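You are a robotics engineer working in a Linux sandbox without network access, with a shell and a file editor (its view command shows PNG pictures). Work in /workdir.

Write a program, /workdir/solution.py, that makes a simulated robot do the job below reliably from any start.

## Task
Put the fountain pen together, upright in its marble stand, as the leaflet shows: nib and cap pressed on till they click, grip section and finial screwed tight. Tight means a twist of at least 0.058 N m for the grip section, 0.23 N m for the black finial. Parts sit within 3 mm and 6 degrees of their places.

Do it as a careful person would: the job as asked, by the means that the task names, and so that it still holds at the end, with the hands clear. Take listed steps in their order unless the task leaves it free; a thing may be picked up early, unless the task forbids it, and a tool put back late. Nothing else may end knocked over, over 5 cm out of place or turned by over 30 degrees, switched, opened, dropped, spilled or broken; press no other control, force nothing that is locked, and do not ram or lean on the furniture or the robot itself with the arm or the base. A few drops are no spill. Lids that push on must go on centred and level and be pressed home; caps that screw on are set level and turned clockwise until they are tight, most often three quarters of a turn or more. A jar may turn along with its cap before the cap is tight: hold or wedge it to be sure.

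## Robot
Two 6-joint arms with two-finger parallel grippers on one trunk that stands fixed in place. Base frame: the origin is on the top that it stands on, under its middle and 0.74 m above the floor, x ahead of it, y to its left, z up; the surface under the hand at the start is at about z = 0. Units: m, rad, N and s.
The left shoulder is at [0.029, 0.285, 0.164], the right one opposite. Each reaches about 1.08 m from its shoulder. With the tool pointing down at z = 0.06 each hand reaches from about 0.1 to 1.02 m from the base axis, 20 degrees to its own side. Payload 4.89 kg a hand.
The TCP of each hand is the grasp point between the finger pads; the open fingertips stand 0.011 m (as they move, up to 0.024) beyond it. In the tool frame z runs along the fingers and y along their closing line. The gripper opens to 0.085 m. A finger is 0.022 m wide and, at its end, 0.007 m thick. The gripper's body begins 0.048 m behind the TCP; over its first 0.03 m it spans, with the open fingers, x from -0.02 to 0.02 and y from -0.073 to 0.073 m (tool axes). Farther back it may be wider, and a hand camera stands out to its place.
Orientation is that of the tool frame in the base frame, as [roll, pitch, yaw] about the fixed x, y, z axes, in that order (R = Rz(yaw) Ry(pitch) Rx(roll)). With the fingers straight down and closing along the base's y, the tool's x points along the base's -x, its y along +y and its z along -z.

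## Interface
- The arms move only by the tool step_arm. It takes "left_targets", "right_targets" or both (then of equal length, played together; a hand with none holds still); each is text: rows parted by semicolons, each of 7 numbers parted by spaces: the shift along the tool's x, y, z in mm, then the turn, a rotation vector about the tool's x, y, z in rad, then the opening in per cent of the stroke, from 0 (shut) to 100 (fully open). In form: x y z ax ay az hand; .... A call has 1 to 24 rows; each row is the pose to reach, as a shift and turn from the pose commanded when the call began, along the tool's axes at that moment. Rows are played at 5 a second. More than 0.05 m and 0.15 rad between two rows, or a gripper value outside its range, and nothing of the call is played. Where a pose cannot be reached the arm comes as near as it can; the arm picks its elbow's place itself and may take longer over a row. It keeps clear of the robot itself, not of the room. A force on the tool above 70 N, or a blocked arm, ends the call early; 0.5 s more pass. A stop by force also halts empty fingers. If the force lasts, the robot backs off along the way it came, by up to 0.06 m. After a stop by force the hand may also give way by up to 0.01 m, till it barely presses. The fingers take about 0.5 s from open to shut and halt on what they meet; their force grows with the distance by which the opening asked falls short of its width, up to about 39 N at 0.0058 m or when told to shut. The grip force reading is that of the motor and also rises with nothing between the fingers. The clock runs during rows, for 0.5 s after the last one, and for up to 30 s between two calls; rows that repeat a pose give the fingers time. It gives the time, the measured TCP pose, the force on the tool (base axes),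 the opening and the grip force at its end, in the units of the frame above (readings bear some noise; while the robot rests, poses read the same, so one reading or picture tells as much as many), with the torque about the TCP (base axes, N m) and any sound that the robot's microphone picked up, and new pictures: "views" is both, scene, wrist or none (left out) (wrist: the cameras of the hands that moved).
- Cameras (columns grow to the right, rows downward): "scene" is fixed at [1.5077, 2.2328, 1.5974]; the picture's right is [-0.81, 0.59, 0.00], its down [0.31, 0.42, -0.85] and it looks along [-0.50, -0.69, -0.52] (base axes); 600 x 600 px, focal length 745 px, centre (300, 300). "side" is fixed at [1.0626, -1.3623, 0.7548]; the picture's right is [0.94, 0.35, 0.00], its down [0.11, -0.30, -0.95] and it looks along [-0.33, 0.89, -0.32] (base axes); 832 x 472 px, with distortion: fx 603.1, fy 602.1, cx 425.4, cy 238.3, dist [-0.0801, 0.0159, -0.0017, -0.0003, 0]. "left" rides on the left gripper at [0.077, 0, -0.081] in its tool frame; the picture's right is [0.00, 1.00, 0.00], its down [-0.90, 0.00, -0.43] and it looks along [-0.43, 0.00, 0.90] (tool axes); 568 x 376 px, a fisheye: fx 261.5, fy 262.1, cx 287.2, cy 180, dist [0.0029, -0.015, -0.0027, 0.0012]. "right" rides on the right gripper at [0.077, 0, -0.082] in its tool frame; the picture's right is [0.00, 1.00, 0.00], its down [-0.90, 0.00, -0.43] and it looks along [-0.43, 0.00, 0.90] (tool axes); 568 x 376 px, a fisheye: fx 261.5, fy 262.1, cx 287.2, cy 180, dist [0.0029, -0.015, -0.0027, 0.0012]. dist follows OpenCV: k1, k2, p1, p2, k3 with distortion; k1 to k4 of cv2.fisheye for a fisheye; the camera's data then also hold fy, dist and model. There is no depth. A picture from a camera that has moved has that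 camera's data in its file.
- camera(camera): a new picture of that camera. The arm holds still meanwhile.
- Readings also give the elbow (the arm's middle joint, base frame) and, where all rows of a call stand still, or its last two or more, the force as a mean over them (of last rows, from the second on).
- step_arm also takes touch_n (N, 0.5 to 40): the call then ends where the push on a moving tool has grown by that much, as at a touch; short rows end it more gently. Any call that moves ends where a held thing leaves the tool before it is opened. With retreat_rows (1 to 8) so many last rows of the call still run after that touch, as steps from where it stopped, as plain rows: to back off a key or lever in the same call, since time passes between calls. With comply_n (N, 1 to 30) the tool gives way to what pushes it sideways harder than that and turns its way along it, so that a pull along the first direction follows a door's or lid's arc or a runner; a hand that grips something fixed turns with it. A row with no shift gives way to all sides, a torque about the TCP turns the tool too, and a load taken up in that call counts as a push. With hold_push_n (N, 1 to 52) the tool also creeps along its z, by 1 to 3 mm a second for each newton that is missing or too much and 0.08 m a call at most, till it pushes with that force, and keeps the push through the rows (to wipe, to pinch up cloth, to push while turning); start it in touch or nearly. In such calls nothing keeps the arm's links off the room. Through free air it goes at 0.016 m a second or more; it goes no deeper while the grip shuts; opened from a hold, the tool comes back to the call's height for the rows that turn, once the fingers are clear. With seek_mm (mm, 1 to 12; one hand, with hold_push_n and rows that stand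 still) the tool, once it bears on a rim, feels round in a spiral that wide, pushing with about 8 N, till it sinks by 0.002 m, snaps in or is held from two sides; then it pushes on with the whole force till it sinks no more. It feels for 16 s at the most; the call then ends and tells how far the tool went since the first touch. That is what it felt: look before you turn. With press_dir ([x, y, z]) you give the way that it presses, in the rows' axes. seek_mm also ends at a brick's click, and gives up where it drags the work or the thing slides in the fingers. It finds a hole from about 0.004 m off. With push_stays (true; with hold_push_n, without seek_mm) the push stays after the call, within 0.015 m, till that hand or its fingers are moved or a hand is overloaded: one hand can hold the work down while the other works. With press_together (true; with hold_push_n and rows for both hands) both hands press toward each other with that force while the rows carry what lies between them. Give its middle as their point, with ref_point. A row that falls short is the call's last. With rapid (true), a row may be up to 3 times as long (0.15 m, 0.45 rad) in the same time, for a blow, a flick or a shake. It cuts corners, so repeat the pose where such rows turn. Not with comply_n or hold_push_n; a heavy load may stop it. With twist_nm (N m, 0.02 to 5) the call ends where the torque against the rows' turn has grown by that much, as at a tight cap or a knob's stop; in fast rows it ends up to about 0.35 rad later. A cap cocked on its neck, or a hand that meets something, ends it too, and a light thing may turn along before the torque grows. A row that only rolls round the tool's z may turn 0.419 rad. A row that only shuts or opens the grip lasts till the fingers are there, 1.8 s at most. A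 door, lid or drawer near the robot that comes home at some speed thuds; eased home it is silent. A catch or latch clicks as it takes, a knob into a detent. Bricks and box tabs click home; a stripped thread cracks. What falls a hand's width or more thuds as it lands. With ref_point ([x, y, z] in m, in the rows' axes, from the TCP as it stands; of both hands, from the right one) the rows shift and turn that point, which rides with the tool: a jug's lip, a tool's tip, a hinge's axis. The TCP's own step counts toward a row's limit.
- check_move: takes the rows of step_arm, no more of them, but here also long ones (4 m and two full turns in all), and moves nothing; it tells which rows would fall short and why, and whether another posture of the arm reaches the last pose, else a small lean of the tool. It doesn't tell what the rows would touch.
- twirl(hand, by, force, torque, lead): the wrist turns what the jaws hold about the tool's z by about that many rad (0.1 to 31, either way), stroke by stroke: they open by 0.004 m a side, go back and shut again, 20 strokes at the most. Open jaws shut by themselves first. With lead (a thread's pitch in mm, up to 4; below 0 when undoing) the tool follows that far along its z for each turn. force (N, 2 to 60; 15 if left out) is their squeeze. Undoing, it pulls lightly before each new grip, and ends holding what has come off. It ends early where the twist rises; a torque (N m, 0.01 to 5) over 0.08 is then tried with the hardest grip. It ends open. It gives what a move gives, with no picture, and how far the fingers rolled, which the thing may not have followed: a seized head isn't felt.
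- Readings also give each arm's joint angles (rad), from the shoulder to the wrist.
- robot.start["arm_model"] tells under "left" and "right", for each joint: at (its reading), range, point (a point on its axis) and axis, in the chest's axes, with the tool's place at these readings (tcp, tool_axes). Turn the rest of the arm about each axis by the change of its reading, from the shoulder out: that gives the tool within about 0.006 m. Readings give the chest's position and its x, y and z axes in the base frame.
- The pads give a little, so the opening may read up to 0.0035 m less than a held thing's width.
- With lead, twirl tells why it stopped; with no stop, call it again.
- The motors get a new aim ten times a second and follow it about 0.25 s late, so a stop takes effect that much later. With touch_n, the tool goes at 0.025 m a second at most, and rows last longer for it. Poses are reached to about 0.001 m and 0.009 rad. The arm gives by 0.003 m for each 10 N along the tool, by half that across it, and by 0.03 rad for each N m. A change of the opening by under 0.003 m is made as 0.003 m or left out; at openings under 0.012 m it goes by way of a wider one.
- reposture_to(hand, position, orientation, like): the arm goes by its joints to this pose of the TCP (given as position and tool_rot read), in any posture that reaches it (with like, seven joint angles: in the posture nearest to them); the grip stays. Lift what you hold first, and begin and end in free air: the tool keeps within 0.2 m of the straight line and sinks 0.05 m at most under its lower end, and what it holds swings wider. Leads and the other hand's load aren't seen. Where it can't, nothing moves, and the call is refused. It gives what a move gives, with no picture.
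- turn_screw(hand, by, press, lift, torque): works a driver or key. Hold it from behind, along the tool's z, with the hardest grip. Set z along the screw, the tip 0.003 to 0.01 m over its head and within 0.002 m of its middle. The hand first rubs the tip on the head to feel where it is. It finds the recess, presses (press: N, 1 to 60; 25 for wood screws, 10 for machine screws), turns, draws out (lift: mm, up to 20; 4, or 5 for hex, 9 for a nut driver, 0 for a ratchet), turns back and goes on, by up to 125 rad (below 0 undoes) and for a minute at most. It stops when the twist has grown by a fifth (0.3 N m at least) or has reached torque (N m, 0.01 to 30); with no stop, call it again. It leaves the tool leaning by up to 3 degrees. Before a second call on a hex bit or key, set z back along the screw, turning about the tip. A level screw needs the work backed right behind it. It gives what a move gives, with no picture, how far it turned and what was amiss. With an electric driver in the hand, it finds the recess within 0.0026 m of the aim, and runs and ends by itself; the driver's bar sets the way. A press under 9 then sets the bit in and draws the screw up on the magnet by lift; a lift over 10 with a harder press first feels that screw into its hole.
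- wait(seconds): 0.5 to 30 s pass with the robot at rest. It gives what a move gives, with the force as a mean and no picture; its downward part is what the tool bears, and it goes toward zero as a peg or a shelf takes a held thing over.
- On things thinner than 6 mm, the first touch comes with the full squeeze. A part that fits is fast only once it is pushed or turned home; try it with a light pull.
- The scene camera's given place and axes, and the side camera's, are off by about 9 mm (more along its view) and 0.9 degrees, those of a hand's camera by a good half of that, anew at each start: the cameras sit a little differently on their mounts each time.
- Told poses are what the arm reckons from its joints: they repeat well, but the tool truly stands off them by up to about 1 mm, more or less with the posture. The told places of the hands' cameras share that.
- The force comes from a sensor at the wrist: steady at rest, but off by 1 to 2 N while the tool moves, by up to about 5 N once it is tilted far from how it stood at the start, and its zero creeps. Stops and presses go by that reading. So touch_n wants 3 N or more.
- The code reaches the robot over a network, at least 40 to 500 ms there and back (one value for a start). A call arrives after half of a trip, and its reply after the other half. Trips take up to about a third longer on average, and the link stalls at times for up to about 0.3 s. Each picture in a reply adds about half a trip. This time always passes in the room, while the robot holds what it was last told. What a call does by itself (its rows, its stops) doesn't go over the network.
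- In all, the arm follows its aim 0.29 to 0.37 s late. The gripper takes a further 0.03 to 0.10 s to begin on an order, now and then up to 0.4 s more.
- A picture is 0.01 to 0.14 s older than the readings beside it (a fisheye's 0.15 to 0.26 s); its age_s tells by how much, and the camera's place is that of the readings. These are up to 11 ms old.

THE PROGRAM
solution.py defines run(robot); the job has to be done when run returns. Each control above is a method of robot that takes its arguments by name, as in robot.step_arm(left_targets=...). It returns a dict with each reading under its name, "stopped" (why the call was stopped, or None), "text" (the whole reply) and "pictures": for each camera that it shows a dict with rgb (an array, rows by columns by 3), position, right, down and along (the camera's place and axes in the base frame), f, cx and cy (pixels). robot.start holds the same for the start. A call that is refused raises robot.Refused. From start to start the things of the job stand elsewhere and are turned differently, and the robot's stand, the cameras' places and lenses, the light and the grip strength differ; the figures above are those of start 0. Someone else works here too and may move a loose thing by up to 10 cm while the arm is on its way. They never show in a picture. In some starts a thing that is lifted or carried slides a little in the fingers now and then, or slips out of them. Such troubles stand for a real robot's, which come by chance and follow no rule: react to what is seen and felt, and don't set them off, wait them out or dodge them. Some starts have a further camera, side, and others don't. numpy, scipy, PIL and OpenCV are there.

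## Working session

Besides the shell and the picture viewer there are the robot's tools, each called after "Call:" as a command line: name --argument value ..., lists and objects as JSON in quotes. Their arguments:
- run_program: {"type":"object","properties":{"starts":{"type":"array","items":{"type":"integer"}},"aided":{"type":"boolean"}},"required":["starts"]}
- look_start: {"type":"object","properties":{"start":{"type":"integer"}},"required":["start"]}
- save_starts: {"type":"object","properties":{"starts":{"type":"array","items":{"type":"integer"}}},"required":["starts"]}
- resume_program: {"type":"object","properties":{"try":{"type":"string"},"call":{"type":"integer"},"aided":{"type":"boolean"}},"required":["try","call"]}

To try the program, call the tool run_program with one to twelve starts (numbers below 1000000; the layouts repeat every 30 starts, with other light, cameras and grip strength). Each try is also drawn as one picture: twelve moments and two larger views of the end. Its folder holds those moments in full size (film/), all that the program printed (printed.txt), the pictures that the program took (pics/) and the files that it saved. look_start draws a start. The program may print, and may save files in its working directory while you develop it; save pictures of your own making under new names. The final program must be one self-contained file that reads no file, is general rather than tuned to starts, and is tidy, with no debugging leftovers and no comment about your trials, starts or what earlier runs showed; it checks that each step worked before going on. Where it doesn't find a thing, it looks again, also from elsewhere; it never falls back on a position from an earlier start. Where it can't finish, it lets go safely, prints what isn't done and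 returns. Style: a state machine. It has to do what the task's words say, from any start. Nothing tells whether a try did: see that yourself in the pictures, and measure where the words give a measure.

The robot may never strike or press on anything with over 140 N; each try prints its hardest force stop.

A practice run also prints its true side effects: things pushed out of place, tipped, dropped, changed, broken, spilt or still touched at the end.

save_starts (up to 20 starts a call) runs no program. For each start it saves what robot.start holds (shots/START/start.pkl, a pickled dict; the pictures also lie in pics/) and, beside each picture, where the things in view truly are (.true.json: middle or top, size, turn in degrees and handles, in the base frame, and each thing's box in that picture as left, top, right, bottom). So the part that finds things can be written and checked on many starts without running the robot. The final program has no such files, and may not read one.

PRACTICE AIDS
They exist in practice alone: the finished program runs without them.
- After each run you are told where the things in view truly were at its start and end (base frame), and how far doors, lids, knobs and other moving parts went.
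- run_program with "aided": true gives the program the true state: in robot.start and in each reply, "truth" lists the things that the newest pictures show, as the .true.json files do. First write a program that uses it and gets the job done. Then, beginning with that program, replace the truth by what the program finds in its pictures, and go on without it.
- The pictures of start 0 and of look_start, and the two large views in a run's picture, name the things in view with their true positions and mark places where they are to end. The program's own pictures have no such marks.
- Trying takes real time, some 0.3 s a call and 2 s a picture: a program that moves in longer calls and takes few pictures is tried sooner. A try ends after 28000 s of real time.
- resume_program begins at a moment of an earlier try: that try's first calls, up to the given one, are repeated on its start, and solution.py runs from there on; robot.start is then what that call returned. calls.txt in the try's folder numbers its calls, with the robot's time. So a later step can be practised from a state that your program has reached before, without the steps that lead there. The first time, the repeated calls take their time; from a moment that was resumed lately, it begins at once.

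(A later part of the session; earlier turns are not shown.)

```bash
cd /workdir; cat src/s80_grasp.py src/s85_work.py
```

```text
# ---------------------------------------------------------------------------
# Choosing how to take a part, where to lay it down, and from where to watch it
# ---------------------------------------------------------------------------

PAD_HALF, PAD_LENGTH = 0.011, 0.0375
GAPE, TIGHT_GAPE = 0.009, 0.005
HOVER = 0.05
DEPTHS = np.array([11, 8, 6.5, 5.5, 4.5, 3.8, 3.2, 2.6, 2.1]) * MM
# Open places on the board, best first.
SPOTS = [(0.125, 0.0)] + [(x, side * y) for x, y in ((0.13, 0.05), (0.04, 0.16), (0.155, 0.16), (0.05, 0.28), (0.14, 0.28))
                          for side in (1, -1)]


def grasp_pose(part, lean, azimuth, spin, low, depth):
    """The tool in a part's frame; its pads cover the axis from a height up, and reach by a depth past it."""
    T, forward = aimed(azimuth, lean, spin), heading(azimuth)
    cosine, sine = np.cos(np.radians(lean)), np.sin(np.radians(lean))
    edge = min(depth / max(cosine, 1e-6), 2 * PAD_HALF)
    corner = depth * forward + (low + edge * sine - (depth - edge * cosine) * cosine / max(sine, 1e-6)) * EZ
    return shifted(T, corner - finger_tip(part.width) * T[:3, 2] - PAD_HALF * (cosine * forward + sine * EZ))


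def from_above(part, height, azimuth):
    """The tool on a part whose foot is at some height on the pen, from the pen's axis."""
    return shifted(grasp_pose(part, 0, azimuth, 0, part.lows[0], PAD_HALF), height * EZ)


def bearing(part, grasp):
    """The length along which the pads bear on a part, well inside their edges."""
    x, _, z = apply(inv(grasp), np.outer(np.linspace(*part.zone, 41), EZ)).T
    beyond = z - finger_tip(part.width)
    return np.ptp(part.zone) * np.mean((np.abs(x) < PAD_HALF - MM) & (beyond < -MM) & (beyond > -PAD_LENGTH))


def contacts(skin):
    """Where jaws that close along y meet some points, given from the middle of their tips, and how well
    they then hold: 0 unless they press on places that face each other well inside the pads, and up to 1."""
    x, y, z = skin[(np.abs(skin[:, 0]) < PAD_HALF + MM) & (skin[:, 2] < 0.5 * MM)].T
    if len(y) < 8 or not 0.002 < np.ptp(y) < 0.032:
        return 0.0, 0.0, 0.0
    inset = np.minimum(PAD_HALF - MM - np.abs(x), -z)
    a, b = (np.flatnonzero((gap < 0.15 * MM) & (inset > 1.5 * MM)) for gap in (y - y.min(), y.max() - y))
    facing = np.hypot(x[a, None] - x[b], z[a, None] - z[b]) < MM + 0.1 * np.ptp(y)
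    return y.min(), y.max(), min(np.minimum(inset[a, None], inset[b])[facing].max(initial=0) / 0.006, 1)


def beside_fingers(tool, points):
    """How far some points are to the side of shut fingers; those beyond their tips are not in their way."""
    x, y, z = np.abs(apply(inv(tool), points)).T
    return np.where(z < finger_tip(0) - MM, np.maximum(x - PAD_HALF, y - 0.0075), 1.0)


def clear_of_pads(tool, width, points):
    """How far some points stay from the pads while these shut to a width."""
    x, y, z = apply(inv(tool), points).T
    return np.max([np.abs(x) - PAD_HALF, width / 2 - np.abs(y), z - finger_tip(width)], axis=0).min()


def yielded(skin, tool, things):
    """The least move on the level that frees some points from shut fingers and from fixed things; None if they jam."""
    move, radius = pose(), np.linalg.norm(skin.std(0))

    def room(points):
        return np.minimum(beside_fingers(tool, points), things.distances(points).min(0) + MM)

    for _ in range(12):
        points = apply(move, skin)
        rooms = room(points)
        point, depth = points[rooms.argmin()], -rooms.min()
        if depth < 0.2 * MM:
            return move
        normal = (room(point + 1e-5 * np.array([EX, EY])) + depth) / 1e-5
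        if depth > 0.003 or not 0.3 < normal @ normal < 3:
            break
        lever = np.cross(point - points.mean(0), [*normal, 0])[2] / radius
        move = about(points.mean(0), np.r_[normal, 0, 0, 0, lever / radius] * depth / (normal @ normal + lever ** 2)) @ move
    return None


def top_station(part):
    """The height of a part's foot at which all of it is clear above the pen."""
    pen_top = max([SOCKET.bounds[1, 2]] + [p.seat + p.length for p in PARTS[:PARTS.index(part)]])
    return pen_top + 0.016 - part.shape.bounds[0, 2]


def ring_marks(T, radius, *heights):
    return apply(T, [radius * heading(phi) + z * EZ for phi in range(0, 360, 60) for z in heights])


@dataclasses.dataclass(eq=False)
class Grasp:
    merit: float
    tool: np.ndarray
    width: float
    opening: float
    style: tuple = None     # grasps of one style need the same room at the pen
    hand: str = None
    travel: tuple = (0, 0, 0)       # for a shove: how the tool moves on,
    outcome: np.ndarray = None      # and the pose in which it should leave the part


def best_first(grasps):
    return sorted(grasps, key=lambda grasp: -grasp.merit)


class Planner:
    def __init__(self, mover):
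        self.mover, self.rig, self.scene = mover, mover.rig, mover.scene

    def approach(self, solids, tool, width):
        """(merit, opening) for jaws that come down round something; None if they don't fit."""
        for gape in (GAPE, TIGHT_GAPE):
            jaws = hand_balls(width + gape)
            around = solids.room(np.vstack([placed(backed(tool, by), jaws) for by in (0.012, 0.03)]))
            if around > 1.5 * MM and solids.room(placed(tool, np.vstack([jaws, hand_balls(width)]))) > 0.9 * MM:
                return min(around / 0.01, 0.6) + gape / 0.015, width + gape
        return None

    def grips(self, part, P):
        """The ways in which the jaws fit round a part in some pose, so as to put it on the pen."""
        upright = abs(P[2, 2]) > 0.9
        azimuths = azimuth_of(P[0] if upright else -P[2]) + (np.arange(0, 360, 15) if upright else np.arange(-36, 37, 12))
        solids = self.scene.solids(without=[part]).near(P[:3, 3], 0.2)
        own = Solids([(pose(middle), half, 0.0) for middle, half in part.shape.boxes()]) if part.shape.boxes() else None
        pads = np.vstack([hand_balls(part.width + TIGHT_GAPE), hand_balls(part.width)])
        pads = pads[pads[:, 3] == 0]
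        found = []
        for lean, azimuth, low, spin in itertools.product(part.leans, azimuths, part.lows, (0, 180)):
            R = P[:3, :3] @ aimed(azimuth, lean)[:3, :3]
            if R[2, 2] > -0.6 or (spin and not lean):
                continue
            for depth in DEPTHS if lean else DEPTHS[:1]:
                G = grasp_pose(part, lean, azimuth, spin, low, depth)
                if solids.room(placed(P @ G, pads)) > 0.95 * MM and (own is None or own.room(placed(G, pads)) > 0.3 * MM):
                    break
            else:
                continue
            borne = bearing(part, G) / min(np.ptp(part.zone), 0.012)
            way_in = self.approach(solids, P @ G, part.width) if borne > 0.35 else None
            if way_in:
                merit = min(borne, 1) + min(2 * depth / part.width, 0.7) + way_in[0] - 1.5 * abs(R[2, 1]) - lean / 300
                found.append(Grasp(merit, P @ G, part.width, way_in[1], (lean, spin, low, depth)))
        return best_first(found)

    def pinches(self, part, P):
        """The ways in which the jaws can lift a part at all, anywhere along it or by its ends; plain ones first.

        One that stands on its head is taken aslant, so that it can be laid on its side."""
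        solids = self.scene.solids(without=[part]).near(P[:3, 3], 0.2)
        skin = apply(P, part.skin)
        azimuths = azimuth_of(P[:3, 2]) + np.arange(0, 360, 15 if abs(P[2, 2]) > 0.9 else 90)
        tiers = [([0], [0]), ([-15, 15, -30, 30, -45, 45], [0]), ([0, -20, 20, -40, 40], [-10, 10, -20, 20])]
        for pitches, rolls in [([-50, 50], [0])] * bool(P[2, 2] < -0.9) + tiers:
            found = []
            for azimuth, pitch, roll in grid(azimuths, pitches, rolls):
                frame = pose(apply(P, part.zone.mean() * EZ)) @ aimed(azimuth, pitch) @ turn(EX, roll)
                local = apply(inv(frame), skin)
                for middle in np.arange(-0.032, 0.033, 0.004):
                    for tip in local[:, 2].max() - np.array([1, 2, 3, 4, 5.5, 7, 10, 13]) * MM:
                        left, right, hold = contacts(local - [middle, 0, tip])
                        tool = frame @ pose([middle, (left + right) / 2, tip - finger_tip(right - left)])
                        way_in = hold and self.approach(solids, tool, right - left)
                        if way_in:
                            merit = way_in[0] + hold - abs(middle) / 0.02 - (right - left) / 0.06 - abs(pitch) / 100 - abs(roll) / 40
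                            found.append(Grasp(merit, tool, right - left, way_in[1]))
                            break
            yield from best_first(found)

    def shoves(self, part, P):
        """The ways in which shut fingers can push a part out into the open."""
        scene, jaws, skin = self.scene, hand_balls(0), apply(P, part.skin[::3])
        things, solids = Solids.of(scene.bodies([part])), scene.solids([part]).near(P[:3, 3], 0.2)
        own, middle = Solids.of([(part.shape, P)]), skin.mean(0)
        floor = ground(scene.board, middle)

        def openness(points):
            inside = (MAT_BOX[1] - np.abs(apply(inv(scene.board @ MAT_BOX[0]), points)))[:, :2].min()
            return min(things.distances(points).min(), inside - 0.01, 0.03)

        found, before = [], openness(skin)
        for azimuth, spin, (toward, lean), aside in itertools.product(
                range(0, 360, 15), (0, 90), ((0, 0), (0, 20), (90, 20), (-90, 20)), np.arange(-0.024, 0.025, 0.003)):
            way, tool = heading(azimuth), aimed(azimuth + toward, lean, spin)
            tips = apply(tool, jaws[jaws[:, 3] == 0, :3])
            tool = shifted(tool, (middle - finger_tip(0) * tool[:3, 2] + aside * np.cross(EZ, way)) * [1, 1, 0]
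                           + (floor + 0.0015 - tips[:, 2].min()) * EZ)
            track = [shifted(tool, along * way) for along in np.arange(-0.06, 0.11, 0.0025)]
            first = next((i for i, T in enumerate(track[:30]) if beside_fingers(T, skin).min() < 0.003), 0) - 1
            descent = np.vstack([placed(backed(track[first], by), jaws) for by in (0, 0.012, 0.03)])
            if first < 0 or min(solids.room(descent), own.room(descent)) < 1.4 * MM:
                continue
            move, best = pose(), None
            for T in track[first:first + 32]:
                step = yielded(apply(move, skin), T, things)
                if step is None or solids.room(placed(T, jaws)) < 1.4 * MM:
                    break
                move, travel = step @ move, (T - track[first])[:3, 3]
                gain = openness(apply(move, skin)) - before
                merit = gain / 0.01 - np.linalg.norm(rotvec(move)) / 2 - np.linalg.norm(travel) / 0.1 - lean / 100
                if gain > 0.002 and (best is None or merit > best.merit):
                    best = Grasp(merit, track[first], 0.0, 0.0, travel=travel, outcome=move @ P)
            found += [best, dataclasses.replace(best, tool=best.tool @ turn(EZ, 180))] if best else []
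        return best_first(found)

    def reachable(self, part, grasps):
        """Some grasps, each with every hand that can reach it."""
        space = functools.cache(lambda hand, opening, blanket: self.mover.space(hand, opening, [part], blanket=blanket))
        for grasp in grasps:
            for hand in HANDS if grasp.tool[1, 3] > 0 else HANDS[::-1]:
                room, room_above = (space(hand, grasp.opening, blanket).room for blanket in (0.0, BLANKET))
                end = shifted(grasp.tool, grasp.travel)
                if room(grasp.tool, end) > 0 and room_above(backed(grasp.tool, HOVER), backed(end, HOVER), shifted(end, 0.04 * EZ)) > 0.002:
                    yield dataclasses.replace(grasp, hand=hand)

    def spins(self, hand, part, hold):
        """(room, spin) for the turns about the pen's axis in which a hand can put on what it holds."""
        scene = self.scene
        if scene.solids([part]).room(placed(scene.on_axis(part.release) @ inv(hold), hand_balls(part.width))) < 0.2 * MM:
            return []
        space, found = self.mover.space(hand, part.width + GAPE, [part, *scene.pen], blanket=BLANKET), []
        for spin in np.arange(-180, 180, 10):
            tools = [scene.on_axis(height, spin) @ inv(hold) for height in (part.release, top_station(part) + 0.01)]
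            room = space.room(*tools, backed(tools[0], 0.035))
            if room > 0.006:
                joints = space.arm.joints(tools[0])
                found.append((min(room, 0.03, 0.1 * min(*(joints - space.arm.low), *(space.arm.high - joints))), spin))
        return sorted(found, key=lambda item: -item[0] + abs(item[1]) * (1e-4 if part.front else 1e-7))

    def direct(self, part, P, rooms):
        """Grasps from which a part can go straight onto the pen; rooms keeps the room there by hand and style."""
        for grasp in self.reachable(part, self.grips(part, P)):
            key = grasp.hand, grasp.style
            if key not in rooms:
                rooms[key] = max([room for room, _ in self.spins(grasp.hand, part, inv(grasp.tool) @ P)], default=0)
            if rooms[key]:
                grasp.merit += rooms[key] / 0.06
                yield grasp

    def resting_places(self, hand, part, hold, lay, rooms):
        """Poses in which a hand can lay down a part: the way it lay, for a direct grasp to follow; or else anyhow."""
        scene = self.scene
        space = self.mover.space(hand, part.width + GAPE, [part])
        things = Solids.of(scene.bodies([part]))
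        tiers = [(levelled(part, lay), 2.4), (levelled(part, lay), 0.0), *[(rest, 0.0) for rest in part.rests]]
        for way, least in tiers + [(aimed(0, 0) @ hold, None)]:
            for (x, y), yaw in itertools.product(SPOTS, sorted(range(-180, 180, 30), key=abs)):
                P = turn(EZ, yaw) @ way
                P = grounded(part, shifted(P, apply(scene.board, [x, y, 0]) - part.middle(P)), scene.board)
                tool = P @ inv(hold)
                if (things.room(placed(P, part.balls)) > 0.02 and space.room(shifted(tool, 0.006 * EZ)) > 0.002
                        and space.room(shifted(tool, 0.04 * EZ), backed(tool, HOVER)) > 0.006
                        and (least is None or any(grasp.merit > least for grasp in itertools.islice(self.direct(part, P, rooms), 3)))):
                    yield P

    def lookouts(self, hand, marks, bodies, other, dips, distances, liking):
        """Poses from which a hand's camera sees some marks past some bodies, best first.

        other: balls of the other arm; liking: how good a direction of view is."""
        space, target = self.mover.space(hand, STROKE, other=other, blanket=BLANKET), marks.mean(0)
        eyes = []
        for azimuth, dip, distance in grid(np.arange(0, 360, 15), dips, distances):
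            along = heading(azimuth) * np.cos(np.radians(dip)) - EZ * np.sin(np.radians(dip))
            eye = target - distance * along
            beyond = trace(bodies, eye, unit(marks - eye))[0] - np.linalg.norm(marks - eye, axis=1)
            seen = np.mean(np.where(beyond > 0.1, 1.0, 0.7) * (beyond > 0))
            eyes.append((seen ** 2 * liking(along) / (distance + 0.1), eye, along))
        for _, eye, along in sorted(eyes, key=lambda item: -item[0]):
            best, most = None, 0.005
            for pitch, roll in itertools.product((-5, -20, 8), (180, 0, 120, -120, 60, -60, 90, -90)):
                T = pose(eye, axes(along, np.cross(along, EZ))) @ turn(EZ, roll) @ turn(EX, pitch) @ inv(MOUNT)
                if most < 0.012 and (room := space.room(T)) > most:
                    best, most = T, room
            if best is not None:
                yield best

    def twist(self, hand, part, azimuths, by, other=None):
        """(azimuth, degrees): where a hand from above can turn a part farthest toward a given turn; or None."""
        space = self.mover.space(hand, part.width + GAPE, self.scene.pen, other)

        @functools.cache
        def wrist(azimuth):
            tools = [self.scene.stand @ from_above(part, part.seat + up, azimuth) for up in (0, part.thread + 0.035)]
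            return space.arm.joints(tools[0])[5] if space.room(*tools) > 0.006 else np.nan

        def reach(azimuth):
            turned, step = 0, 10 * np.sign(by)
            while abs(turned) < abs(by) and abs(wrist((azimuth + turned + step) % 360) - wrist((azimuth + turned) % 360)) < 1:
                turned += step
            return np.clip(turned, -abs(by), abs(by))

        ways = [(azimuth, reach(azimuth)) for azimuth in azimuths if not np.isnan(wrist(azimuth % 360))]
        return max(ways, key=lambda way: abs(way[1]) - 2 * abs(wrist(way[0] % 360)), default=None)

    def holds(self, part):
        """(hand, pose from the pen's axis) of the ways to hold a part of the pen from the side, roomiest first."""
        scene, found = self.scene, []
        others = np.vstack([apply(T, other.skin) for other, T in scene.pen.items() if other is not part])
        for hand in HANDS:
            space = self.mover.space(hand, part.width + 2 * GAPE, scene.pen, blanket=BLANKET)
            for lean, azimuth, height in grid((90, 82, 78), np.arange(0, 360, 6), part.waists):
                H = pose(height * EZ) @ backed(aimed(azimuth, lean, 180), finger_tip(part.width) - 0.01)
                joints = space.arm.joints(scene.stand @ H)
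                spare = -1 if joints is None else clear_of_pads(H, part.width, others)
                room = -1 if spare < 0.9 * MM else space.room(*[scene.stand @ backed(H, by) for by in (0, 0.02, 0.04)])
                if room > 0.005:
                    slack = min(*(joints - space.arm.low), *(space.arm.high - joints))
                    found.append((min(room, 0.015, 0.1 * slack) + lean * 1e-4 + 6 * min(spare, 2 * MM), hand, H))
        return [(hand, H) for _, hand, H in sorted(found, key=lambda item: -item[0])]

    def teams(self, part, base):
        """(holding hand, its pose from the pen's axis, (first azimuth, stroke) for the other) to turn a part against a base."""
        found = []
        for hand, H in self.holds(base)[:40]:
            other = self.mover.swept(hand, [self.scene.stand @ H], base.width + GAPE)
            way = self.twist(OTHER[hand], part, np.arange(0, 360, 10), -160, other)
            if way and way[1] <= -50:
                found.append((min(-way[1], 120) - 1.5 * len(found), hand, H, way))
        return [team[1:] for team in sorted(found, key=lambda team: -team[0])]


# ---------------------------------------------------------------------------
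# What the hands do
# ---------------------------------------------------------------------------

EMPTY = 0.002           # jaws that are shut to less than this hold nothing
LIKELY, SURE = 0.3, 0.45    # merits of a sighting
GLIMPSED, SEEN, WELL_SEEN = 0.3, 0.41, 0.6  # shares of a part's edges that a fit has found


def rolling(degrees, pace, sink=0.0):
    count = min(int(abs(degrees) / pace) + 1, 22)
    return [pose(share * sink * EZ) @ turn(EZ, share * degrees) for share in np.arange(1, count + 1) / count]


class Worker:
    def __init__(self, robot):
        self.rig, self.scene = Rig(robot), Scene()
        self.mover = Mover(self.rig, self.scene)
        self.planner = Planner(self.mover)

    # Looking

    def look(self, hand):
        return self.rig.look(hand, mat_points(self.scene.board))

    def view_of(self, point, distances, liking):
        """A picture of a place on the board from above, or None."""
        marks = ring_marks(pose(point), 0.012, 0.004)
        bodies = self.scene.bodies(without=self.scene.loose)
        for hand in HANDS if point[1] > 0 else HANDS[::-1]:
            places = self.planner.lookouts(hand, marks, bodies, None, (58, 70), distances, liking)
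            if any(self.mover.go(hand, T, STROKE) for T in itertools.islice(places, 5)):
                return self.look(hand)
        return None

    def post(self, worker, tools, width, marks, liking):
        """Post the other hand where it sees some marks on the pen, clear of a hand that works in some poses."""
        hand, swept = OTHER[worker], self.mover.swept(worker, tools + [self.rig.tool(worker)], width + GAPE)
        places = self.planner.lookouts(hand, marks, [(hand_shape(width), tools[0])], swept, (12, 22, 35, 48), (0.11, 0.13, 0.16, 0.2, 0.25), liking)
        if not any(self.mover.try_go(hand, T, STROKE) for T in itertools.islice(places, 12)):
            self.mover.park(hand)

    def surround(self, part, azimuth):
        """Post both hands where they see a part on the pen, looking about along an azimuth."""
        marks = ring_marks(self.scene.stand @ self.scene.pen[part], part.width / 2, part.length - 0.006, part.length + 0.002)
        for hand in HANDS:
            toward = heading(azimuth + 45 * SIDE[hand])
            self.post(hand, [self.rig.tool(hand)], self.rig.width(hand), marks, lambda along: 1.2 + along @ toward)

    def best_fit(self, views, hand, part, guesses, enough):
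        """Fit the pen with a part that is on it or held over it, from the best of some guesses."""
        fits = []
        for guess in guesses:
            fits += [PenFit(self.rig, self.scene, views, hand, part if part in self.scene.pen else None, guess, spans)
                     for spans in ((4, 3, 2.5, 2, 2), (10, 7, 5, 3.5, 2.5, 2, 2))]
            best = max(fits, key=lambda fit: np.prod(fit.support_of(part)) * fit.support()[0])
            if best.support_of(part)[0] > enough:
                break
        return best

    def fit_pen(self, hand, part, guesses, enough=WELL_SEEN):
        """Look with both hands, and make that fit."""
        fit = self.best_fit([self.look(h) for h in HANDS], hand, part, guesses, enough)
        if fit.stand_missing():
            raise Moved("the stand is not where it was")
        self.scene.stand = fit.level_stand()
        return fit

    # Taking and letting go

    def holding(self, hand):
        return self.rig.width(hand) > EMPTY

    def grip(self, hand, width):
        """Shut the jaws on something of a known width; if they meet none, they open and draw back."""
        opening = self.rig.opening[hand]
        self.rig.jaws(hand, 0)
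        found = self.rig.width(hand)
        if not max(width - 0.0035, EMPTY) < found < width + 0.002:
            self.let_go(hand, opening)
            raise Trouble(f"the {hand} jaws shut to {found / MM:.1f} mm, not {width / MM:.1f}")

    def let_go(self, hand, opening, by=HOVER):
        self.rig.jaws(hand, opening)
        self.rig.shift(hand, -by * self.rig.tool(hand)[:3, 2])

    def reach(self, hand, tool, exactly=False):
        """Go along the fingers to a pose, gently at the end."""
        rig, start = self.rig, self.rig.tool(hand)
        *aside, distance = (inv(start) @ tool)[:3, 3]
        if np.hypot(*aside) > 0.015 or distance > 0.1:
            raise Trouble(f"the {hand} hand is not in line with its grasp")
        stopped = rig.slide(hand, backed(tool, distance - 0.005))
        if exactly:
            rig.settle(hand, backed(tool, distance - 0.005), np.zeros(3), -tool[:3, 2])
        stopped = stopped or rig.shift(hand, (inv(rig.tool(hand)) @ tool)[2, 3] * tool[:3, 2], 0.004, touch_n=5)
        short = (inv(rig.tool(hand)) @ tool)[2, 3]
        if stopped:
            rig.shift(hand, -(0.0008 if short < 0.0015 else distance - short) * tool[:3, 2])
        if stopped and short >= 0.0015:
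            raise Trouble(f"the {hand} hand met something {short / MM:.0f} mm short of its grasp")

    def take(self, part, grasp):
        """From above a loose part: see that it is still there, grasp it and lift it."""
        rig, scene, hand = self.rig, self.scene, grasp.hand
        hold = inv(grasp.tool) @ scene.loose[part]
        others = scene.bodies([part]) + [(SHEET, scene.board)]
        P, fit = refine(part, scene.loose[part], [self.look(hand)], others, level=True)
        if fit.support()[0] < GLIMPSED and len(fit.owner) > 20:
            raise Trouble(f"the {part.name} is not where it was")
        scene.loose[part] = P
        self.reach(hand, P @ inv(hold))
        self.grip(hand, grasp.width)
        scene.held[hand] = part, hold
        del scene.loose[part]
        scene.untouched.discard(part)
        self.carefully(hand, rig.shift(hand, 0.04 * EZ))

    def on_pen(self, hand):
        """The pose, from the stand, of what a hand holds, if that is about in line with the pen; else None."""
        T = inv(self.scene.stand) @ self.rig.tool(hand) @ self.scene.held[hand][1]
        return T if np.hypot(*T[:2, 3]) < 0.03 else None

    def draw_up(self, hand):
        """Lift what a hand holds straight off the pen."""
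        T = self.on_pen(hand)
        lacking = 0 if T is None else top_station(self.scene.held[hand][0]) - T[2, 3]
        if lacking > 0.004:
            self.carefully(hand, self.rig.shift(hand, lacking * EZ))

    def push(self, part, shove):
        """From above, put shut fingers beside a loose part and push it along."""
        rig, hand = self.rig, shove.hand
        self.reach(hand, shove.tool, exactly=True)
        rig.shift(hand, shove.travel, 0.004, touch_n=5)
        rig.shift(hand, -0.003 * unit(shove.travel))
        rig.shift(hand, -HOVER * shove.tool[:3, 2])
        rig.jaws(hand, GAPE)
        self.scene.loose[part] = shove.outcome

    def carefully(self, hand, stopped):
        if stopped or not self.holding(hand):
            raise Trouble(f"the {hand} hand's load: {stopped or 'gone'}")

    def set_down(self, hand, P):
        """From above, lower what a hand holds to a pose on the mat, and leave it there."""
        rig, (part, hold) = self.rig, self.scene.held[hand]
        rig.shift(hand, (P[2, 3] - (rig.tool(hand) @ hold)[2, 3]) * EZ, 0.003, touch_n=4)
        del self.scene.held[hand]
        self.scene.loose[part] = P
        self.let_go(hand, rig.width(hand) + GAPE)

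    # Work on the pen from above

    def overlook(self, hand, azimuth):
        """Bring a hand's camera right over the pen, if it gets there."""
        eye = self.scene.on_axis(self.scene.pen_top() + 0.06)
        return any(self.mover.go(hand, eye @ aimed(azimuth + aside, 0) @ pose(-MOUNT[:3, 3])) for aside in (0, 40, -40, 80, -80))

    def headroom(self, part):
        """How far a hand has to rise from its grip on a part of the pen to be clear above it all."""
        return self.scene.pen_top() - self.scene.pen[part][2, 3] - part.lows[0] + 0.015

    def over(self, part, azimuth):
        """The pose in which a hand waits over a part of the pen, and the one in which it grips it."""
        tool = self.scene.stand @ from_above(part, self.scene.pen[part][2, 3], azimuth)
        return backed(tool, self.headroom(part)), tool

    def hover(self, hand, part, azimuth):
        if not any(go(hand, self.over(part, azimuth)[0], part.width + GAPE) for go in (self.mover.try_go, self.mover.go)):
            raise Trouble(f"the {hand} hand finds no way to the {part.name}")

    def seize(self, hand, part, azimuth, axis):
        """From over it, grip a part of the pen on the axis that a fit has given."""
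        self.reach(hand, axis @ from_above(part, self.scene.pen[part][2, 3], azimuth), exactly=True)
        self.grip(hand, part.width)

    def release(self, hand, part):
        self.let_go(hand, part.width + GAPE, self.headroom(part))

    def roll(self, hand, degrees, pace, sink=0.0, lift=0.0, **options):
        """Turn a hand clockwise by so many degrees a row, sinking along or lifted meanwhile.

        Gives how far it went, and whether it was stopped."""
        before, rows = self.rig.tool(hand), rolling(degrees, pace, sink)
        if lift:
            rows = [backed(row, lift) for row in [pose()] + rows] + rows[-1:]
        stopped = self.rig.rows(hand, rows, **options)
        return spin_of(inv(before) @ self.rig.tool(hand)), stopped not in (None, SHORT)

    def stroke(self, hand, part, degrees, pace, twist):
        """One stroke of screwing, from a grip to a new one; gives the same as roll."""
        done, stopped = self.roll(hand, degrees, pace, PITCH * degrees / 360, twist_nm=twist)
        back = rolling(-done, 23)
        rows = [pose()] + back + back[-1:] * 3
        self.rig.rows(hand, rows, [part.width + GAPE] * (len(rows) - 1) + [0])
        return done, stopped
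```

```bash
cd /workdir; cat src/s20_things.py src/s60_plan.py src/s50_rig.py; cat runs/062*/trials.txt; ls runs | tail -20
```

```text
# ---------------------------------------------------------------------------
# The things.  Parts have z along the pen, from their lower end.  The board's
# frame lies on the mat under the stand's socket, with x toward its front.
# ---------------------------------------------------------------------------

def turned(*steps, bore=0.0, floor=0.0):
    """A profile from (radius, top, material) steps; a bore goes down to a floor, or through."""
    profile, z = [(bore if floor == 0 else 0, 0, steps[0][2])], 0
    for r, top, material in steps:
        profile += [(r, z, material), (r, top, material)]
        z = top
    profile.append((bore, z, material))
    if bore:
        profile += [(bore, floor, material), (0, floor, material)] if floor else [(bore, 0, material)]
    return [point for point, following in zip(profile, profile[1:] + [()]) if point[:2] != following[:2]]


def peg(x, y, *steps):
    return Shape(turned(*[(*step, WOOD)[:3] for step in steps])), pose([x * MM, y * MM, 0])


def squashed(profile, scale, offset, shell=False):
    """A turned profile, flattened along x and set off the axis."""
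    T = pose([offset * MM, 0, 0])
    T[0, 0] = scale
    return Shape(profile, shell=shell), T


MAT_TOP = 0.009
SHEET = Shape(boxes=[(-170, 190, -380, 380, -9, 0, MAT)])
MARBLE = Shape(boxes=[(-39.5, 39.5, -49.45, 49.45, 0, 22, WHITE)])
SOCKET = Shape([(11.9, 22, GOLD), (11.9, 51.8, GOLD), (8.4, 51.8, GOLD), (8.4, 26, GOLD), (0, 26, GOLD)])
PEGS = [peg(90, -120, (16, 25)), peg(90, -200, (11.6, 26)), peg(-10, -120, (8.5, 11.8), (8.4, 12, DIM), (5.5, 18, DIM)),
        peg(-10, -200, (11, 3), (3.5, 9)), peg(-10, 120, (6.9, 45), (2, 50)), peg(-10, 200, (6.9, 7), (2.5, 14)),
        peg(90, 120, (11, 3), (4.8, 15)), peg(90, 200, (13, 3), (6.7, 23))]
STAND = [(SOCKET, pose()), (MARBLE, pose())]
MAT_BOX = pose([0.01, 0, -0.05]), (0.18, 0.38, 0.05)
# What the arms keep clear of besides: the top, the leaflet, its prop and the counter (pose, half sizes, margin).
SURROUNDINGS = [(pose([0, 0, -0.05 - MAT_TOP]), (0.8, 1.2, 0.05), 0.0),
                (pose([-0.168, 0, -MAT_TOP]) @ turn(EY, -30) @ pose([0, 0, 0.153]), (0.002, 0.21, 0.153), 0.002),
                (pose([-0.3625, 0, -MAT_TOP]) @ turn(EY, 15) @ pose([0.01, 0, 0.12]), (0.01, 0.125, 0.12), -0.005),
                (pose([-0.4, 0.93, 0.1]), (0.6, 0.3, 0.11), 0.015)]


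@dataclasses.dataclass(eq=False)
class Part:
    """A part of the pen.  Lengths are given in millimetres; heights on the pen count from the mat."""

    name: str
    shape: Shape
    width: float            # between the jaws
    zone: tuple             # the stretch of its length that the pads may bear on
    lows: tuple             # the heights from which the pads may cover it; the first is for a hand from above
    leans: tuple            # angles between its axis and a tool that is to put it on
    entry: float            # the height of its foot where it first may touch the pen
    caught: float           # the height of its foot below which it can't fall off the pen any more
    release: float          # the height of its foot where the hand lets go, if it doesn't touch sooner
    seat: float             # the height of its foot in its place
    rests: list             # the ways in which it can lie about
    slants: tuple = ()      # further ways, across the mat's edge or against something
    holder: tuple = None    # where it stands at first, if it has such a place
    waists: tuple = ()      # the heights on the pen at which a hand can hold it from the side
    front: bool = False     # whether its x has to face the front
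    pushes: tuple = ()      # for a click fit: the forces to try, one after the other
    thread: float = 0.0     # for a screw fit: the length of the thread,
    torques: tuple = ()     # and the twists to try for, down to the least that will do

    def __post_init__(self):
        for length in ("width", "zone", "lows", "entry", "caught", "release", "seat", "waists", "thread"):
            setattr(self, length, MM * np.array(getattr(self, length)))
        self.holder = None if self.holder is None else pose(np.array(self.holder) * MM)
        self.length, self.balls, self.skin = self.shape.bounds[1, 2], self.shape.balls(), self.shape.skin()

    def middle(self, T):
        return apply(T, self.shape.middle)

    def end_for_end(self, T):
        return T @ inverted(self.length / MM)


def lying(radius, roll=0.0, rise=0.0):
    return pose([0, 0, radius * MM * np.cos(np.radians(rise))]) @ turn(EY, 90 - rise) @ turn(EZ, roll)


def inverted(length):
    return pose([0, 0, length * MM]) @ turn(EY, 180)


BARREL = Part(
    "barrel", Shape([(0, 0, TEAL), (7.3, 0, TEAL), (7.7, 1, TEAL), (7.7, 65.6, TEAL), (6.05, 65.6, GOLD),
                     (6.05, 77, GOLD), (5, 79, GOLD), (4.4, 79, GOLD), (4.4, 12, GOLD), (0, 12, GOLD)]),
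    width=15.6, zone=(30, 65), lows=(48, 40), leans=(0, 15, 30, 45, 60, 75),
    entry=52, caught=42, release=25.5, seat=26,
    rests=[lying(7.8), pose()], holder=(90, -120, 4), waists=(73,))
CARTRIDGE = Part(
    "ink cartridge", Shape([(0, 0, BLUE), (3.45, 0, BLUE), (3.45, 65.3, WHITE), (2.4, 68, WHITE), (2.4, 73, WHITE),
                            (0, 73, WHITE)]),
    width=7, zone=(30, 65), lows=(57,), leans=(0, 15, 30, 45, 60, 90),
    entry=105, caught=90, release=54, seat=38,
    rests=[lying(3.5)], holder=(90, -200, 4))
BAND = Part(
    "gold band", Shape(turned((9.55, 6, GOLD), bore=6.8)),
    width=19.4, zone=(0, 6), lows=(1.5, 0, -2), leans=(0, 15, 30, 45, 60),
    entry=111, caught=101, release=93.5, seat=92,
    rests=[pose(), lying(9.7)], holder=(-10, -120, 12))
GRIP = Part(
    "grip section", Shape([(0, 0, BLACK), (7.45, 0, BLACK), (7.4, 8, BLACK), (6.95, 15, BLACK), (6.5, 22, BLACK),
                           (7.4, 26.7, BLACK), (7.1, 28, BLACK), (0, 28, BLACK)]),
    width=14.8, zone=(0, 12), lows=(4, 1), leans=(0, 45, 60, 75, 90),
    entry=111, caught=104, release=101.3, seat=98,
    rests=[lying(7.4), pose(), inverted(28)], thread=4, torques=(0.21, 0.16, 0.1))
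NIB = Part(
    "gold nib", Shape([(0, 0, BLACK), (2.2, 0, BLACK), (2.8, 1, BLACK), (2.8, 9, BLACK), (4.9, 9, BLACK),
                       (4.9, 17.8, BLACK), (0, 17.8, BLACK)],
                      extras=[squashed([(3.45, 17.8, GOLD), (4.15, 25.8, GOLD), (2.05, 33, GOLD), (0.2, 38.7, GOLD)],
                                       0.83, 0.55, shell=True),
                              squashed([(2.8, 17.8, BLACK), (1.7, 31, BLACK), (0, 31, BLACK)], 1.0, -0.4)]),
    width=9.8, zone=(9, 17.8), lows=(12, 9.5), leans=(0, 45, 55, 90),
    entry=126, caught=124.3, release=121.8, seat=117,
    rests=[lying(4.8, roll) for roll in (103, -103, 0, 180)], front=True, pushes=(13, 20, 28))
CAP = Part(
    "cap", Shape([(0, 0, TEAL), (9.5, 0, TEAL), (9.5, 63.7, TEAL), (2.9, 63.7, GOLD), (2.9, 74.5, GOLD),
                  (2.2, 76, GOLD), (0, 76, GOLD)]),
    width=19, zone=(10, 63), lows=(40, 25), leans=(0, 45, 60, 75, 90),
    entry=128, caught=112, release=98.5, seat=98,
    rests=[lying(9.5), pose()], waists=(116, 110), pushes=(22, 32, 44))
CLIP = Part(
    "pocket clip", Shape(turned((9.6, 4.7, GOLD), bore=3.8),
                         boxes=[(9, 12.8, -2.4, 2.4, 1, 3.8, GOLD), (11.8, 12.9, -2.4, 2.4, -35, 1, GOLD),
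                                (10.9, 13, -2.5, 2.5, -40, -35, GOLD)]),
    width=19.2, zone=(0, 4.7), lows=(1.2, -1.5), leans=(0, 45, 55, 70, 90),
    entry=174, caught=170.5, release=167, seat=162,
    rests=[lying(9.6, 51), lying(9.6, -51), lying(9.6, 115, 17), lying(9.6, -115, 17), lying(9.6, 180, 27),
           inverted(4.7)],
    slants=[lying(9.6, side * roll, rise) for side in (1, -1) for roll, rise in ((55, 13), (85, -5), (110, 28), (135, 8), (165, 38))],
    front=True)
FINIAL = Part(
    "black finial", Shape([(0, 0, BLACK), (8.9, 0, BLACK), (8.9, 10.5, BLACK), (7.8, 13.4, BLACK),
                           (5.4, 16.2, BLACK), (2.5, 17.7, BLACK), (0, 18, BLACK)]),
    width=17.8, zone=(0, 10.5), lows=(3, 0), leans=(0, 15, 30, 45, 60, 75, 90),
    entry=174, caught=175, release=172.4, seat=166.8,
    rests=[pose(), lying(8.9), inverted(18)], thread=6, torques=(0.33, 0.28, 0.25))
PARTS = [BARREL, CARTRIDGE, BAND, GRIP, NIB, CAP, CLIP, FINIAL]
# While a part is screwed on, the other hand holds this part.
COUNTERHOLD = {GRIP: BARREL, FINIAL: CAP}
PITCH = 1 * MM
PROOF_TWIST = 0.085     # more than the grip section needs, and less than makes the cap slip round on it


# ---------------------------------------------------------------------------
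# What is where, and ways for the arms among it
# ---------------------------------------------------------------------------

class Scene:
    """Where things are believed to be.

    site: the board's first pose, from which the surroundings are reckoned;
    loose: the poses of parts that lie about; pen: those of parts on the stand, in its frame;
    held: for a hand, its part and that part's pose in the tool; untouched: the parts that may still
    stand in their holders, even where the pictures leave that in doubt."""

    def __init__(self):
        self.site = self.board = self.stand = None
        self.loose, self.pen, self.held = {}, {}, {}
        self.untouched = {part for part in PARTS if part.holder is not None}

    def move_board(self, board):
        carried = board @ inv(self.board)
        self.board, self.stand = board, carried @ self.stand
        self.loose = {part: carried @ T for part, T in self.loose.items()}

    def pegs(self):
        return [(shape, self.board @ T) for shape, T in PEGS]

    def on_stand(self, without=()):
        return [(shape, self.stand @ T) for shape, T in STAND + [(p.shape, T) for p, T in self.pen.items() if p not in without]]

    def lying_about(self, without=()):
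        return [(part.shape, T) for part, T in self.loose.items() if part not in without]

    def bodies(self, without=()):
        """The pegs, the stand and the parts that are not in a hand, as (shape, pose)."""
        return self.pegs() + self.on_stand(without) + self.lying_about(without)

    def solids(self, without=(), blanket=0.0):
        """With a blanket, the mat counts as so much higher, for what may lie on it unseen."""
        doubtful = [(part.shape, self.board @ part.holder) for part in PARTS if part in self.untouched and part not in without]
        boxes = [(self.site @ T, half, margin) for T, half, margin in SURROUNDINGS]
        return Solids.of(self.bodies(without) + doubtful, boxes + [(self.board @ MAT_BOX[0], MAT_BOX[1], blanket)])

    def pen_top(self):
        return max(T[2, 3] + part.length for part, T in self.pen.items())

    def on_axis(self, height, spin=0.0):
        return self.stand @ pose(height * EZ) @ turn(EZ, spin)


class Space:
    """The room that one arm has at an opening, with a load (part, pose in the tool) or without."""

    def __init__(self, rig, hand, solids, width, load=None, other=None):
        self.arm, self.solids, self.other = rig.arms[hand], solids, other
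        self.gripper = hand_balls(width)
        if load is not None:
            self.gripper = np.vstack([placed(load[1], load[0].balls), self.gripper])

    def cover(self, q):
        """Balls that cover the links and the gripper, and both as the robot keeps them from its other arm."""
        T, chain = self.arm.forward(q)
        links, gripper = link_balls(chain), placed(T, self.gripper)
        kept = np.vstack([links, gripper])
        kept[FOREARM, 3] += 0.01
        return links, gripper, kept

    def room_at(self, q):
        links, gripper, kept = self.cover(q)
        return min(self.solids.room(np.vstack([links, gripper])), room_between(gripper, links[LONG_LINKS]) - 0.025,
                   self.arm.ahead(q) - 0.16, room_between(kept, self.other) - 0.004)

    def room(self, *poses):
        """The least room at some poses; it is -1 where one is out of reach."""
        joints = [self.arm.joints(T) for T in poses]
        return -1.0 if any(q is None for q in joints) else min(self.room_at(q) for q in joints)

    def leg(self, a, b, pace=1.0):
        """Joint angles on a straight way, a row apart, slow at both ends."""
        poses = [self.arm.forward(a + t * (b - a))[0] for t in np.linspace(0, 1, 9)]
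        steps = [inv(A) @ B for A, B in zip(poses, poses[1:])]
        rows = 8 * max(max(np.linalg.norm(S[:3, 3]) / 0.044, np.linalg.norm(rotvec(S)) / 0.135) for S in steps)
        speeds = np.array([0.25, 0.6] + [1.0] * int(max(rows * pace - 0.5, 0)) + [0.6, 0.25])
        return [a + t * (b - a) for t in np.cumsum(speeds) / speeds.sum()]

    def route(self, start, goal, margin):
        """Poses, a row apart, along a way that keeps a margin except near its ends; None if none is found."""
        ends = [self.arm.joints(start, strict=False), self.arm.joints(goal)]
        if ends[0] is None or ends[1] is None or self.room_at(ends[1]) < 0:
            return None
        slack = [self.room_at(q) - 0.001 for q in ends]

        def clear(q):
            allowed = [room + 0.05 * np.abs(q - end).max() for room, end in zip(slack, ends)]
            return self.room_at(q) >= min(margin, *allowed)

        def free(corners):
            return all(clear(q) for a, b in zip(corners, corners[1:]) for q in self.leg(a, b, pace=2.5))

        def exits(T, q):
            """(rank, joint angles) at a pose, and at poses drawn up and back from it."""
            drawn = [self.arm.joints(shifted(backed(T, back), up * EZ)) for back, up in ((0, 0.05), (0, 0.11), (0.08, 0.05), (0.1, 0.17))]
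            return [(rank, q) for rank, q in enumerate([q] + drawn) if q is not None]

        pairs = itertools.product(exits(start, ends[0]), exits(goal, ends[1]))
        detours = [(a[1], b[1]) for a, b in sorted(pairs, key=lambda pair: pair[0][0] + pair[1][0])]
        chance = np.random.default_rng(0)
        for attempt in range(len(detours) + 100):
            first, last = detours[attempt % len(detours)]
            between = []
            if attempt >= len(detours):
                via = first + chance.uniform(0.2, 0.8) * (last - first) + chance.normal(0, 0.1 + attempt / 250, 6)
                between = [np.clip(via, self.arm.low, self.arm.high)]
            corners = [ends[0], first, *between, last, ends[1]]
            corners = [ends[0]] + [b for a, b in zip(corners, corners[1:]) if np.abs(b - a).max() > 1e-6]
            if all(clear(q) for q in between) and free(corners):
                way = [self.arm.forward(q)[0] for a, b in zip(corners, corners[1:]) for q in self.leg(a, b)]
                return way or [goal]
        return None


BLANKET = 0.018


class Mover:
    """Takes the hands from place to place."""

    PARKED = {hand: pose([0.32, 0.29 * SIDE[hand], 0.52]) @ aimed(0, 0) for hand in HANDS}

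    def __init__(self, rig, scene):
        self.rig, self.scene = rig, scene

    def swept(self, hand, poses, width=None):
        """Balls that cover an arm and its load in some poses."""
        space = Space(self.rig, hand, None, self.rig.width(hand) if width is None else width, self.scene.held.get(hand))
        return np.vstack([space.cover(space.arm.joints(T, strict=False))[2] for T in poses])

    def space(self, hand, width, without=(), other=None, load=None, blanket=0.0):
        """other: balls that cover the other arm; if none are given, it is taken to be parked."""
        if other is None:
            other = self.swept(OTHER[hand], [self.PARKED[OTHER[hand]]], STROKE)
        return Space(self.rig, hand, self.scene.solids(without, blanket), width, load, other)

    def try_go(self, hand, goal, opening=None):
        """Go to a pose, if there is a free way; the jaws go to an opening meanwhile."""
        rig = self.rig
        opening = rig.opening[hand] if opening is None else opening
        other = self.swept(OTHER[hand], [rig.tool(OTHER[hand])])
        space = self.space(hand, max(opening, rig.width(hand)), other=other, load=self.scene.held.get(hand), blanket=BLANKET)
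        way = space.route(rig.tool(hand), goal, 0.015) or space.route(rig.tool(hand), goal, 0.004)
        if way is None:
            return False
        rig.opening[hand] = opening
        stopped = rig.play(hand, way)
        if stopped not in (None, SHORT):
            raise Trouble(f"the {hand} arm was stopped on its way: {stopped}")
        return not stopped

    def go(self, hand, goal, opening=None):
        """The same, with the other arm parked first."""
        return self.make_way(OTHER[hand]) and self.try_go(hand, goal, opening)

    def parked(self, hand):
        return np.linalg.norm((self.rig.tool(hand) - self.PARKED[hand])[:3, 3]) < 0.02

    def park(self, hand):
        return self.parked(hand) or self.try_go(hand, self.PARKED[hand])

    def make_way(self, hand):
        """Park a hand; if the other one shuts it in, that goes first."""
        return self.park(hand) or (self.park(OTHER[hand]) and self.park(hand))


# ---------------------------------------------------------------------------
# The robot: readings, rows and pictures
# ---------------------------------------------------------------------------

STROKE = 0.085
SHORT = "the arm fell short"
MOUNT = pose([0.077, 0, -0.081], axes([-0.4307, 0, 0.9025], EY))


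class Trouble(Exception):
    """A step did not work."""


class Moved(Trouble):
    """The board or the stand is not where it was."""


class Rig:
    def __init__(self, robot):
        self.robot = robot
        self.read = dict(robot.start)
        self.arms = {hand: Arm(robot.start, hand) for hand in HANDS}
        self.offset = {hand: np.zeros(3) for hand in HANDS}
        self.mount = {hand: MOUNT for hand in HANDS}
        self.grey = {hand: None for hand in HANDS}
        self.opening = {hand: min(self.width(hand), STROKE) for hand in HANDS}
        self.heard = None       # the last sound of a click fit: "snap" as it goes home, "pop" as it comes apart

    def call(self, name, **arguments):
        try:
            reply = getattr(self.robot, name)(**arguments)
        except self.robot.Refused as refusal:
            raise Trouble(f"{name} was refused: {refusal}") from None
        self.read.update(reply)
        self.heard = [self.heard, *re.findall("snap|pop", str(reply.get("heard")))][-1]
        return reply

    def tool(self, hand):
        R = Rotation.from_euler("xyz", self.read[hand + "_tool_rot"]).as_matrix()
        return pose(self.offset[hand] + self.read[hand + "_position"], R)

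    def width(self, hand):
        return self.read[hand + "_grip_width"]

    def force(self, hand):
        return np.array(self.read[hand + "_contact_force"])

    def torque(self, hand):
        return np.array(self.read[hand + "_wrist_torque"])

    def rows(self, hand, steps, openings=None, **options):
        """Play rows, each a pose in the tool's present frame; the jaws stay as they are, or take an opening in each.

        Like the other moves, it gives why it was stopped, or None."""
        openings = openings or [self.opening[hand]] * len(steps)
        self.opening[hand] = openings[-1]
        text = ";".join("%.2f %.2f %.2f %.4f %.4f %.4f %.1f" % (*T[:3, 3] / MM, *rotvec(T), 100 * min(opening / STROKE, 1))
                        for T, opening in zip(steps, openings))
        goal = self.tool(hand) @ steps[-1]
        stopped = self.call("step_arm", **{hand + "_targets": text}, **options)["stopped"]
        miss = inv(goal) @ self.tool(hand)
        far = np.linalg.norm(miss[:3, 3]) > 0.015 or np.linalg.norm(rotvec(miss)) > 0.15
        return stopped or (SHORT if far else None)

    def play(self, hand, poses, **options):
        """Follow poses, one to a row."""
        for first in range(0, len(poses), 22):
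            here = inv(self.tool(hand))
            if stopped := self.rows(hand, [here @ T for T in poses[first:first + 22]], **options):
                return stopped
        return None

    def slide(self, hand, goal, step=0.012, **options):
        """Go straight to a pose, by rows of a given length."""
        here = self.tool(hand)
        way = inv(here) @ goal
        count = int(max(np.linalg.norm(way[:3, 3]) / step, np.linalg.norm(rotvec(way)) / 0.1)) + 1
        return self.play(hand, [blend(here, goal, (i + 1) / count) for i in range(count)], **options)

    def shift(self, hand, by, step=0.012, **options):
        """Move by a vector from the commanded pose, so that a settled aim is kept."""
        count = int(np.linalg.norm(by) / step) + 1
        for first in range(0, count, 24):
            way = self.tool(hand)[:3, :3].T @ by / count
            if stopped := self.rows(hand, [pose(way * (i + 1)) for i in range(min(24, count - first))], **options):
                return stopped
        return None

    def settle(self, hand, goal, point, back=EZ):
        """Bring a point of the tool into line with where a goal has it.  Small steps only take along
        with a larger one, so the tool bobs back and forth on that line meanwhile."""
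        for attempt in range(12):
            self.slide(hand, shifted(goal, 0.002 * (attempt % 2) * back))
            miss = apply(self.tool(hand), point) - apply(goal, point)
            if np.linalg.norm(np.cross(miss, back)) < 0.00025 + 0.00004 * attempt:
                break

    def jaws(self, hand, opening):
        return self.rows(hand, [pose()] * 2, [opening] * 2)

    def mend_posture(self, hand, refuge):
        """If an arm has left its usual posture, take it to a pose in that posture."""
        arm = self.arms[hand]
        usual = arm.joints(self.tool(hand), strict=False)
        if usual is None or np.abs(usual - np.delete(self.read[hand + "_joint angles"], 2)).max() > 0.3:
            self.call("reposture_to", hand=hand, position=refuge[:3, 3].tolist(),
                      orientation=Rotation.from_matrix(refuge[:3, :3]).as_euler("xyz").tolist(),
                      like=np.insert(arm.joints(refuge), 2, 0).tolist())

    def look(self, hand, mat_points):
        picture = self.call("camera", camera=hand)["pictures"][hand]
        view = View(picture, hand, {h: self.tool(h) for h in HANDS}, {h: self.width(h) for h in HANDS})
        view.T = view.tools[hand] @ self.mount[hand]
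        self.grey[hand] = view.balance(mat_points, self.grey[hand])
        return view
both -0.5 0.7 178 173 kick 0.0 0.0 0.0 0.0 rel -49.0  
both -0.7 1.5 178 173 kick 0.0 0.0 -1.0 0.0 rel -49.0  
both -0.6 -1.0 178 173 kick 0.0 1.0 -1.0 0.0 rel -48.0  
both 0.2 -1.1 178 173 kick 0.0 0.0 -3.0 0.0 rel -48.0  
both -0.3 -1.2 178 173 kick 0.0 0.0 8.0 0.0 rel -48.0 BAD 
056_start78
056_start84
056_start88
057_start88
058_start88
059_start88
060_start88
061_start118
061_start60
061_start63
061_start64
061_start65
061_start70
061_start73
061_start74
061_start75
061_start77
061_start79
061_start99
062_start88
```

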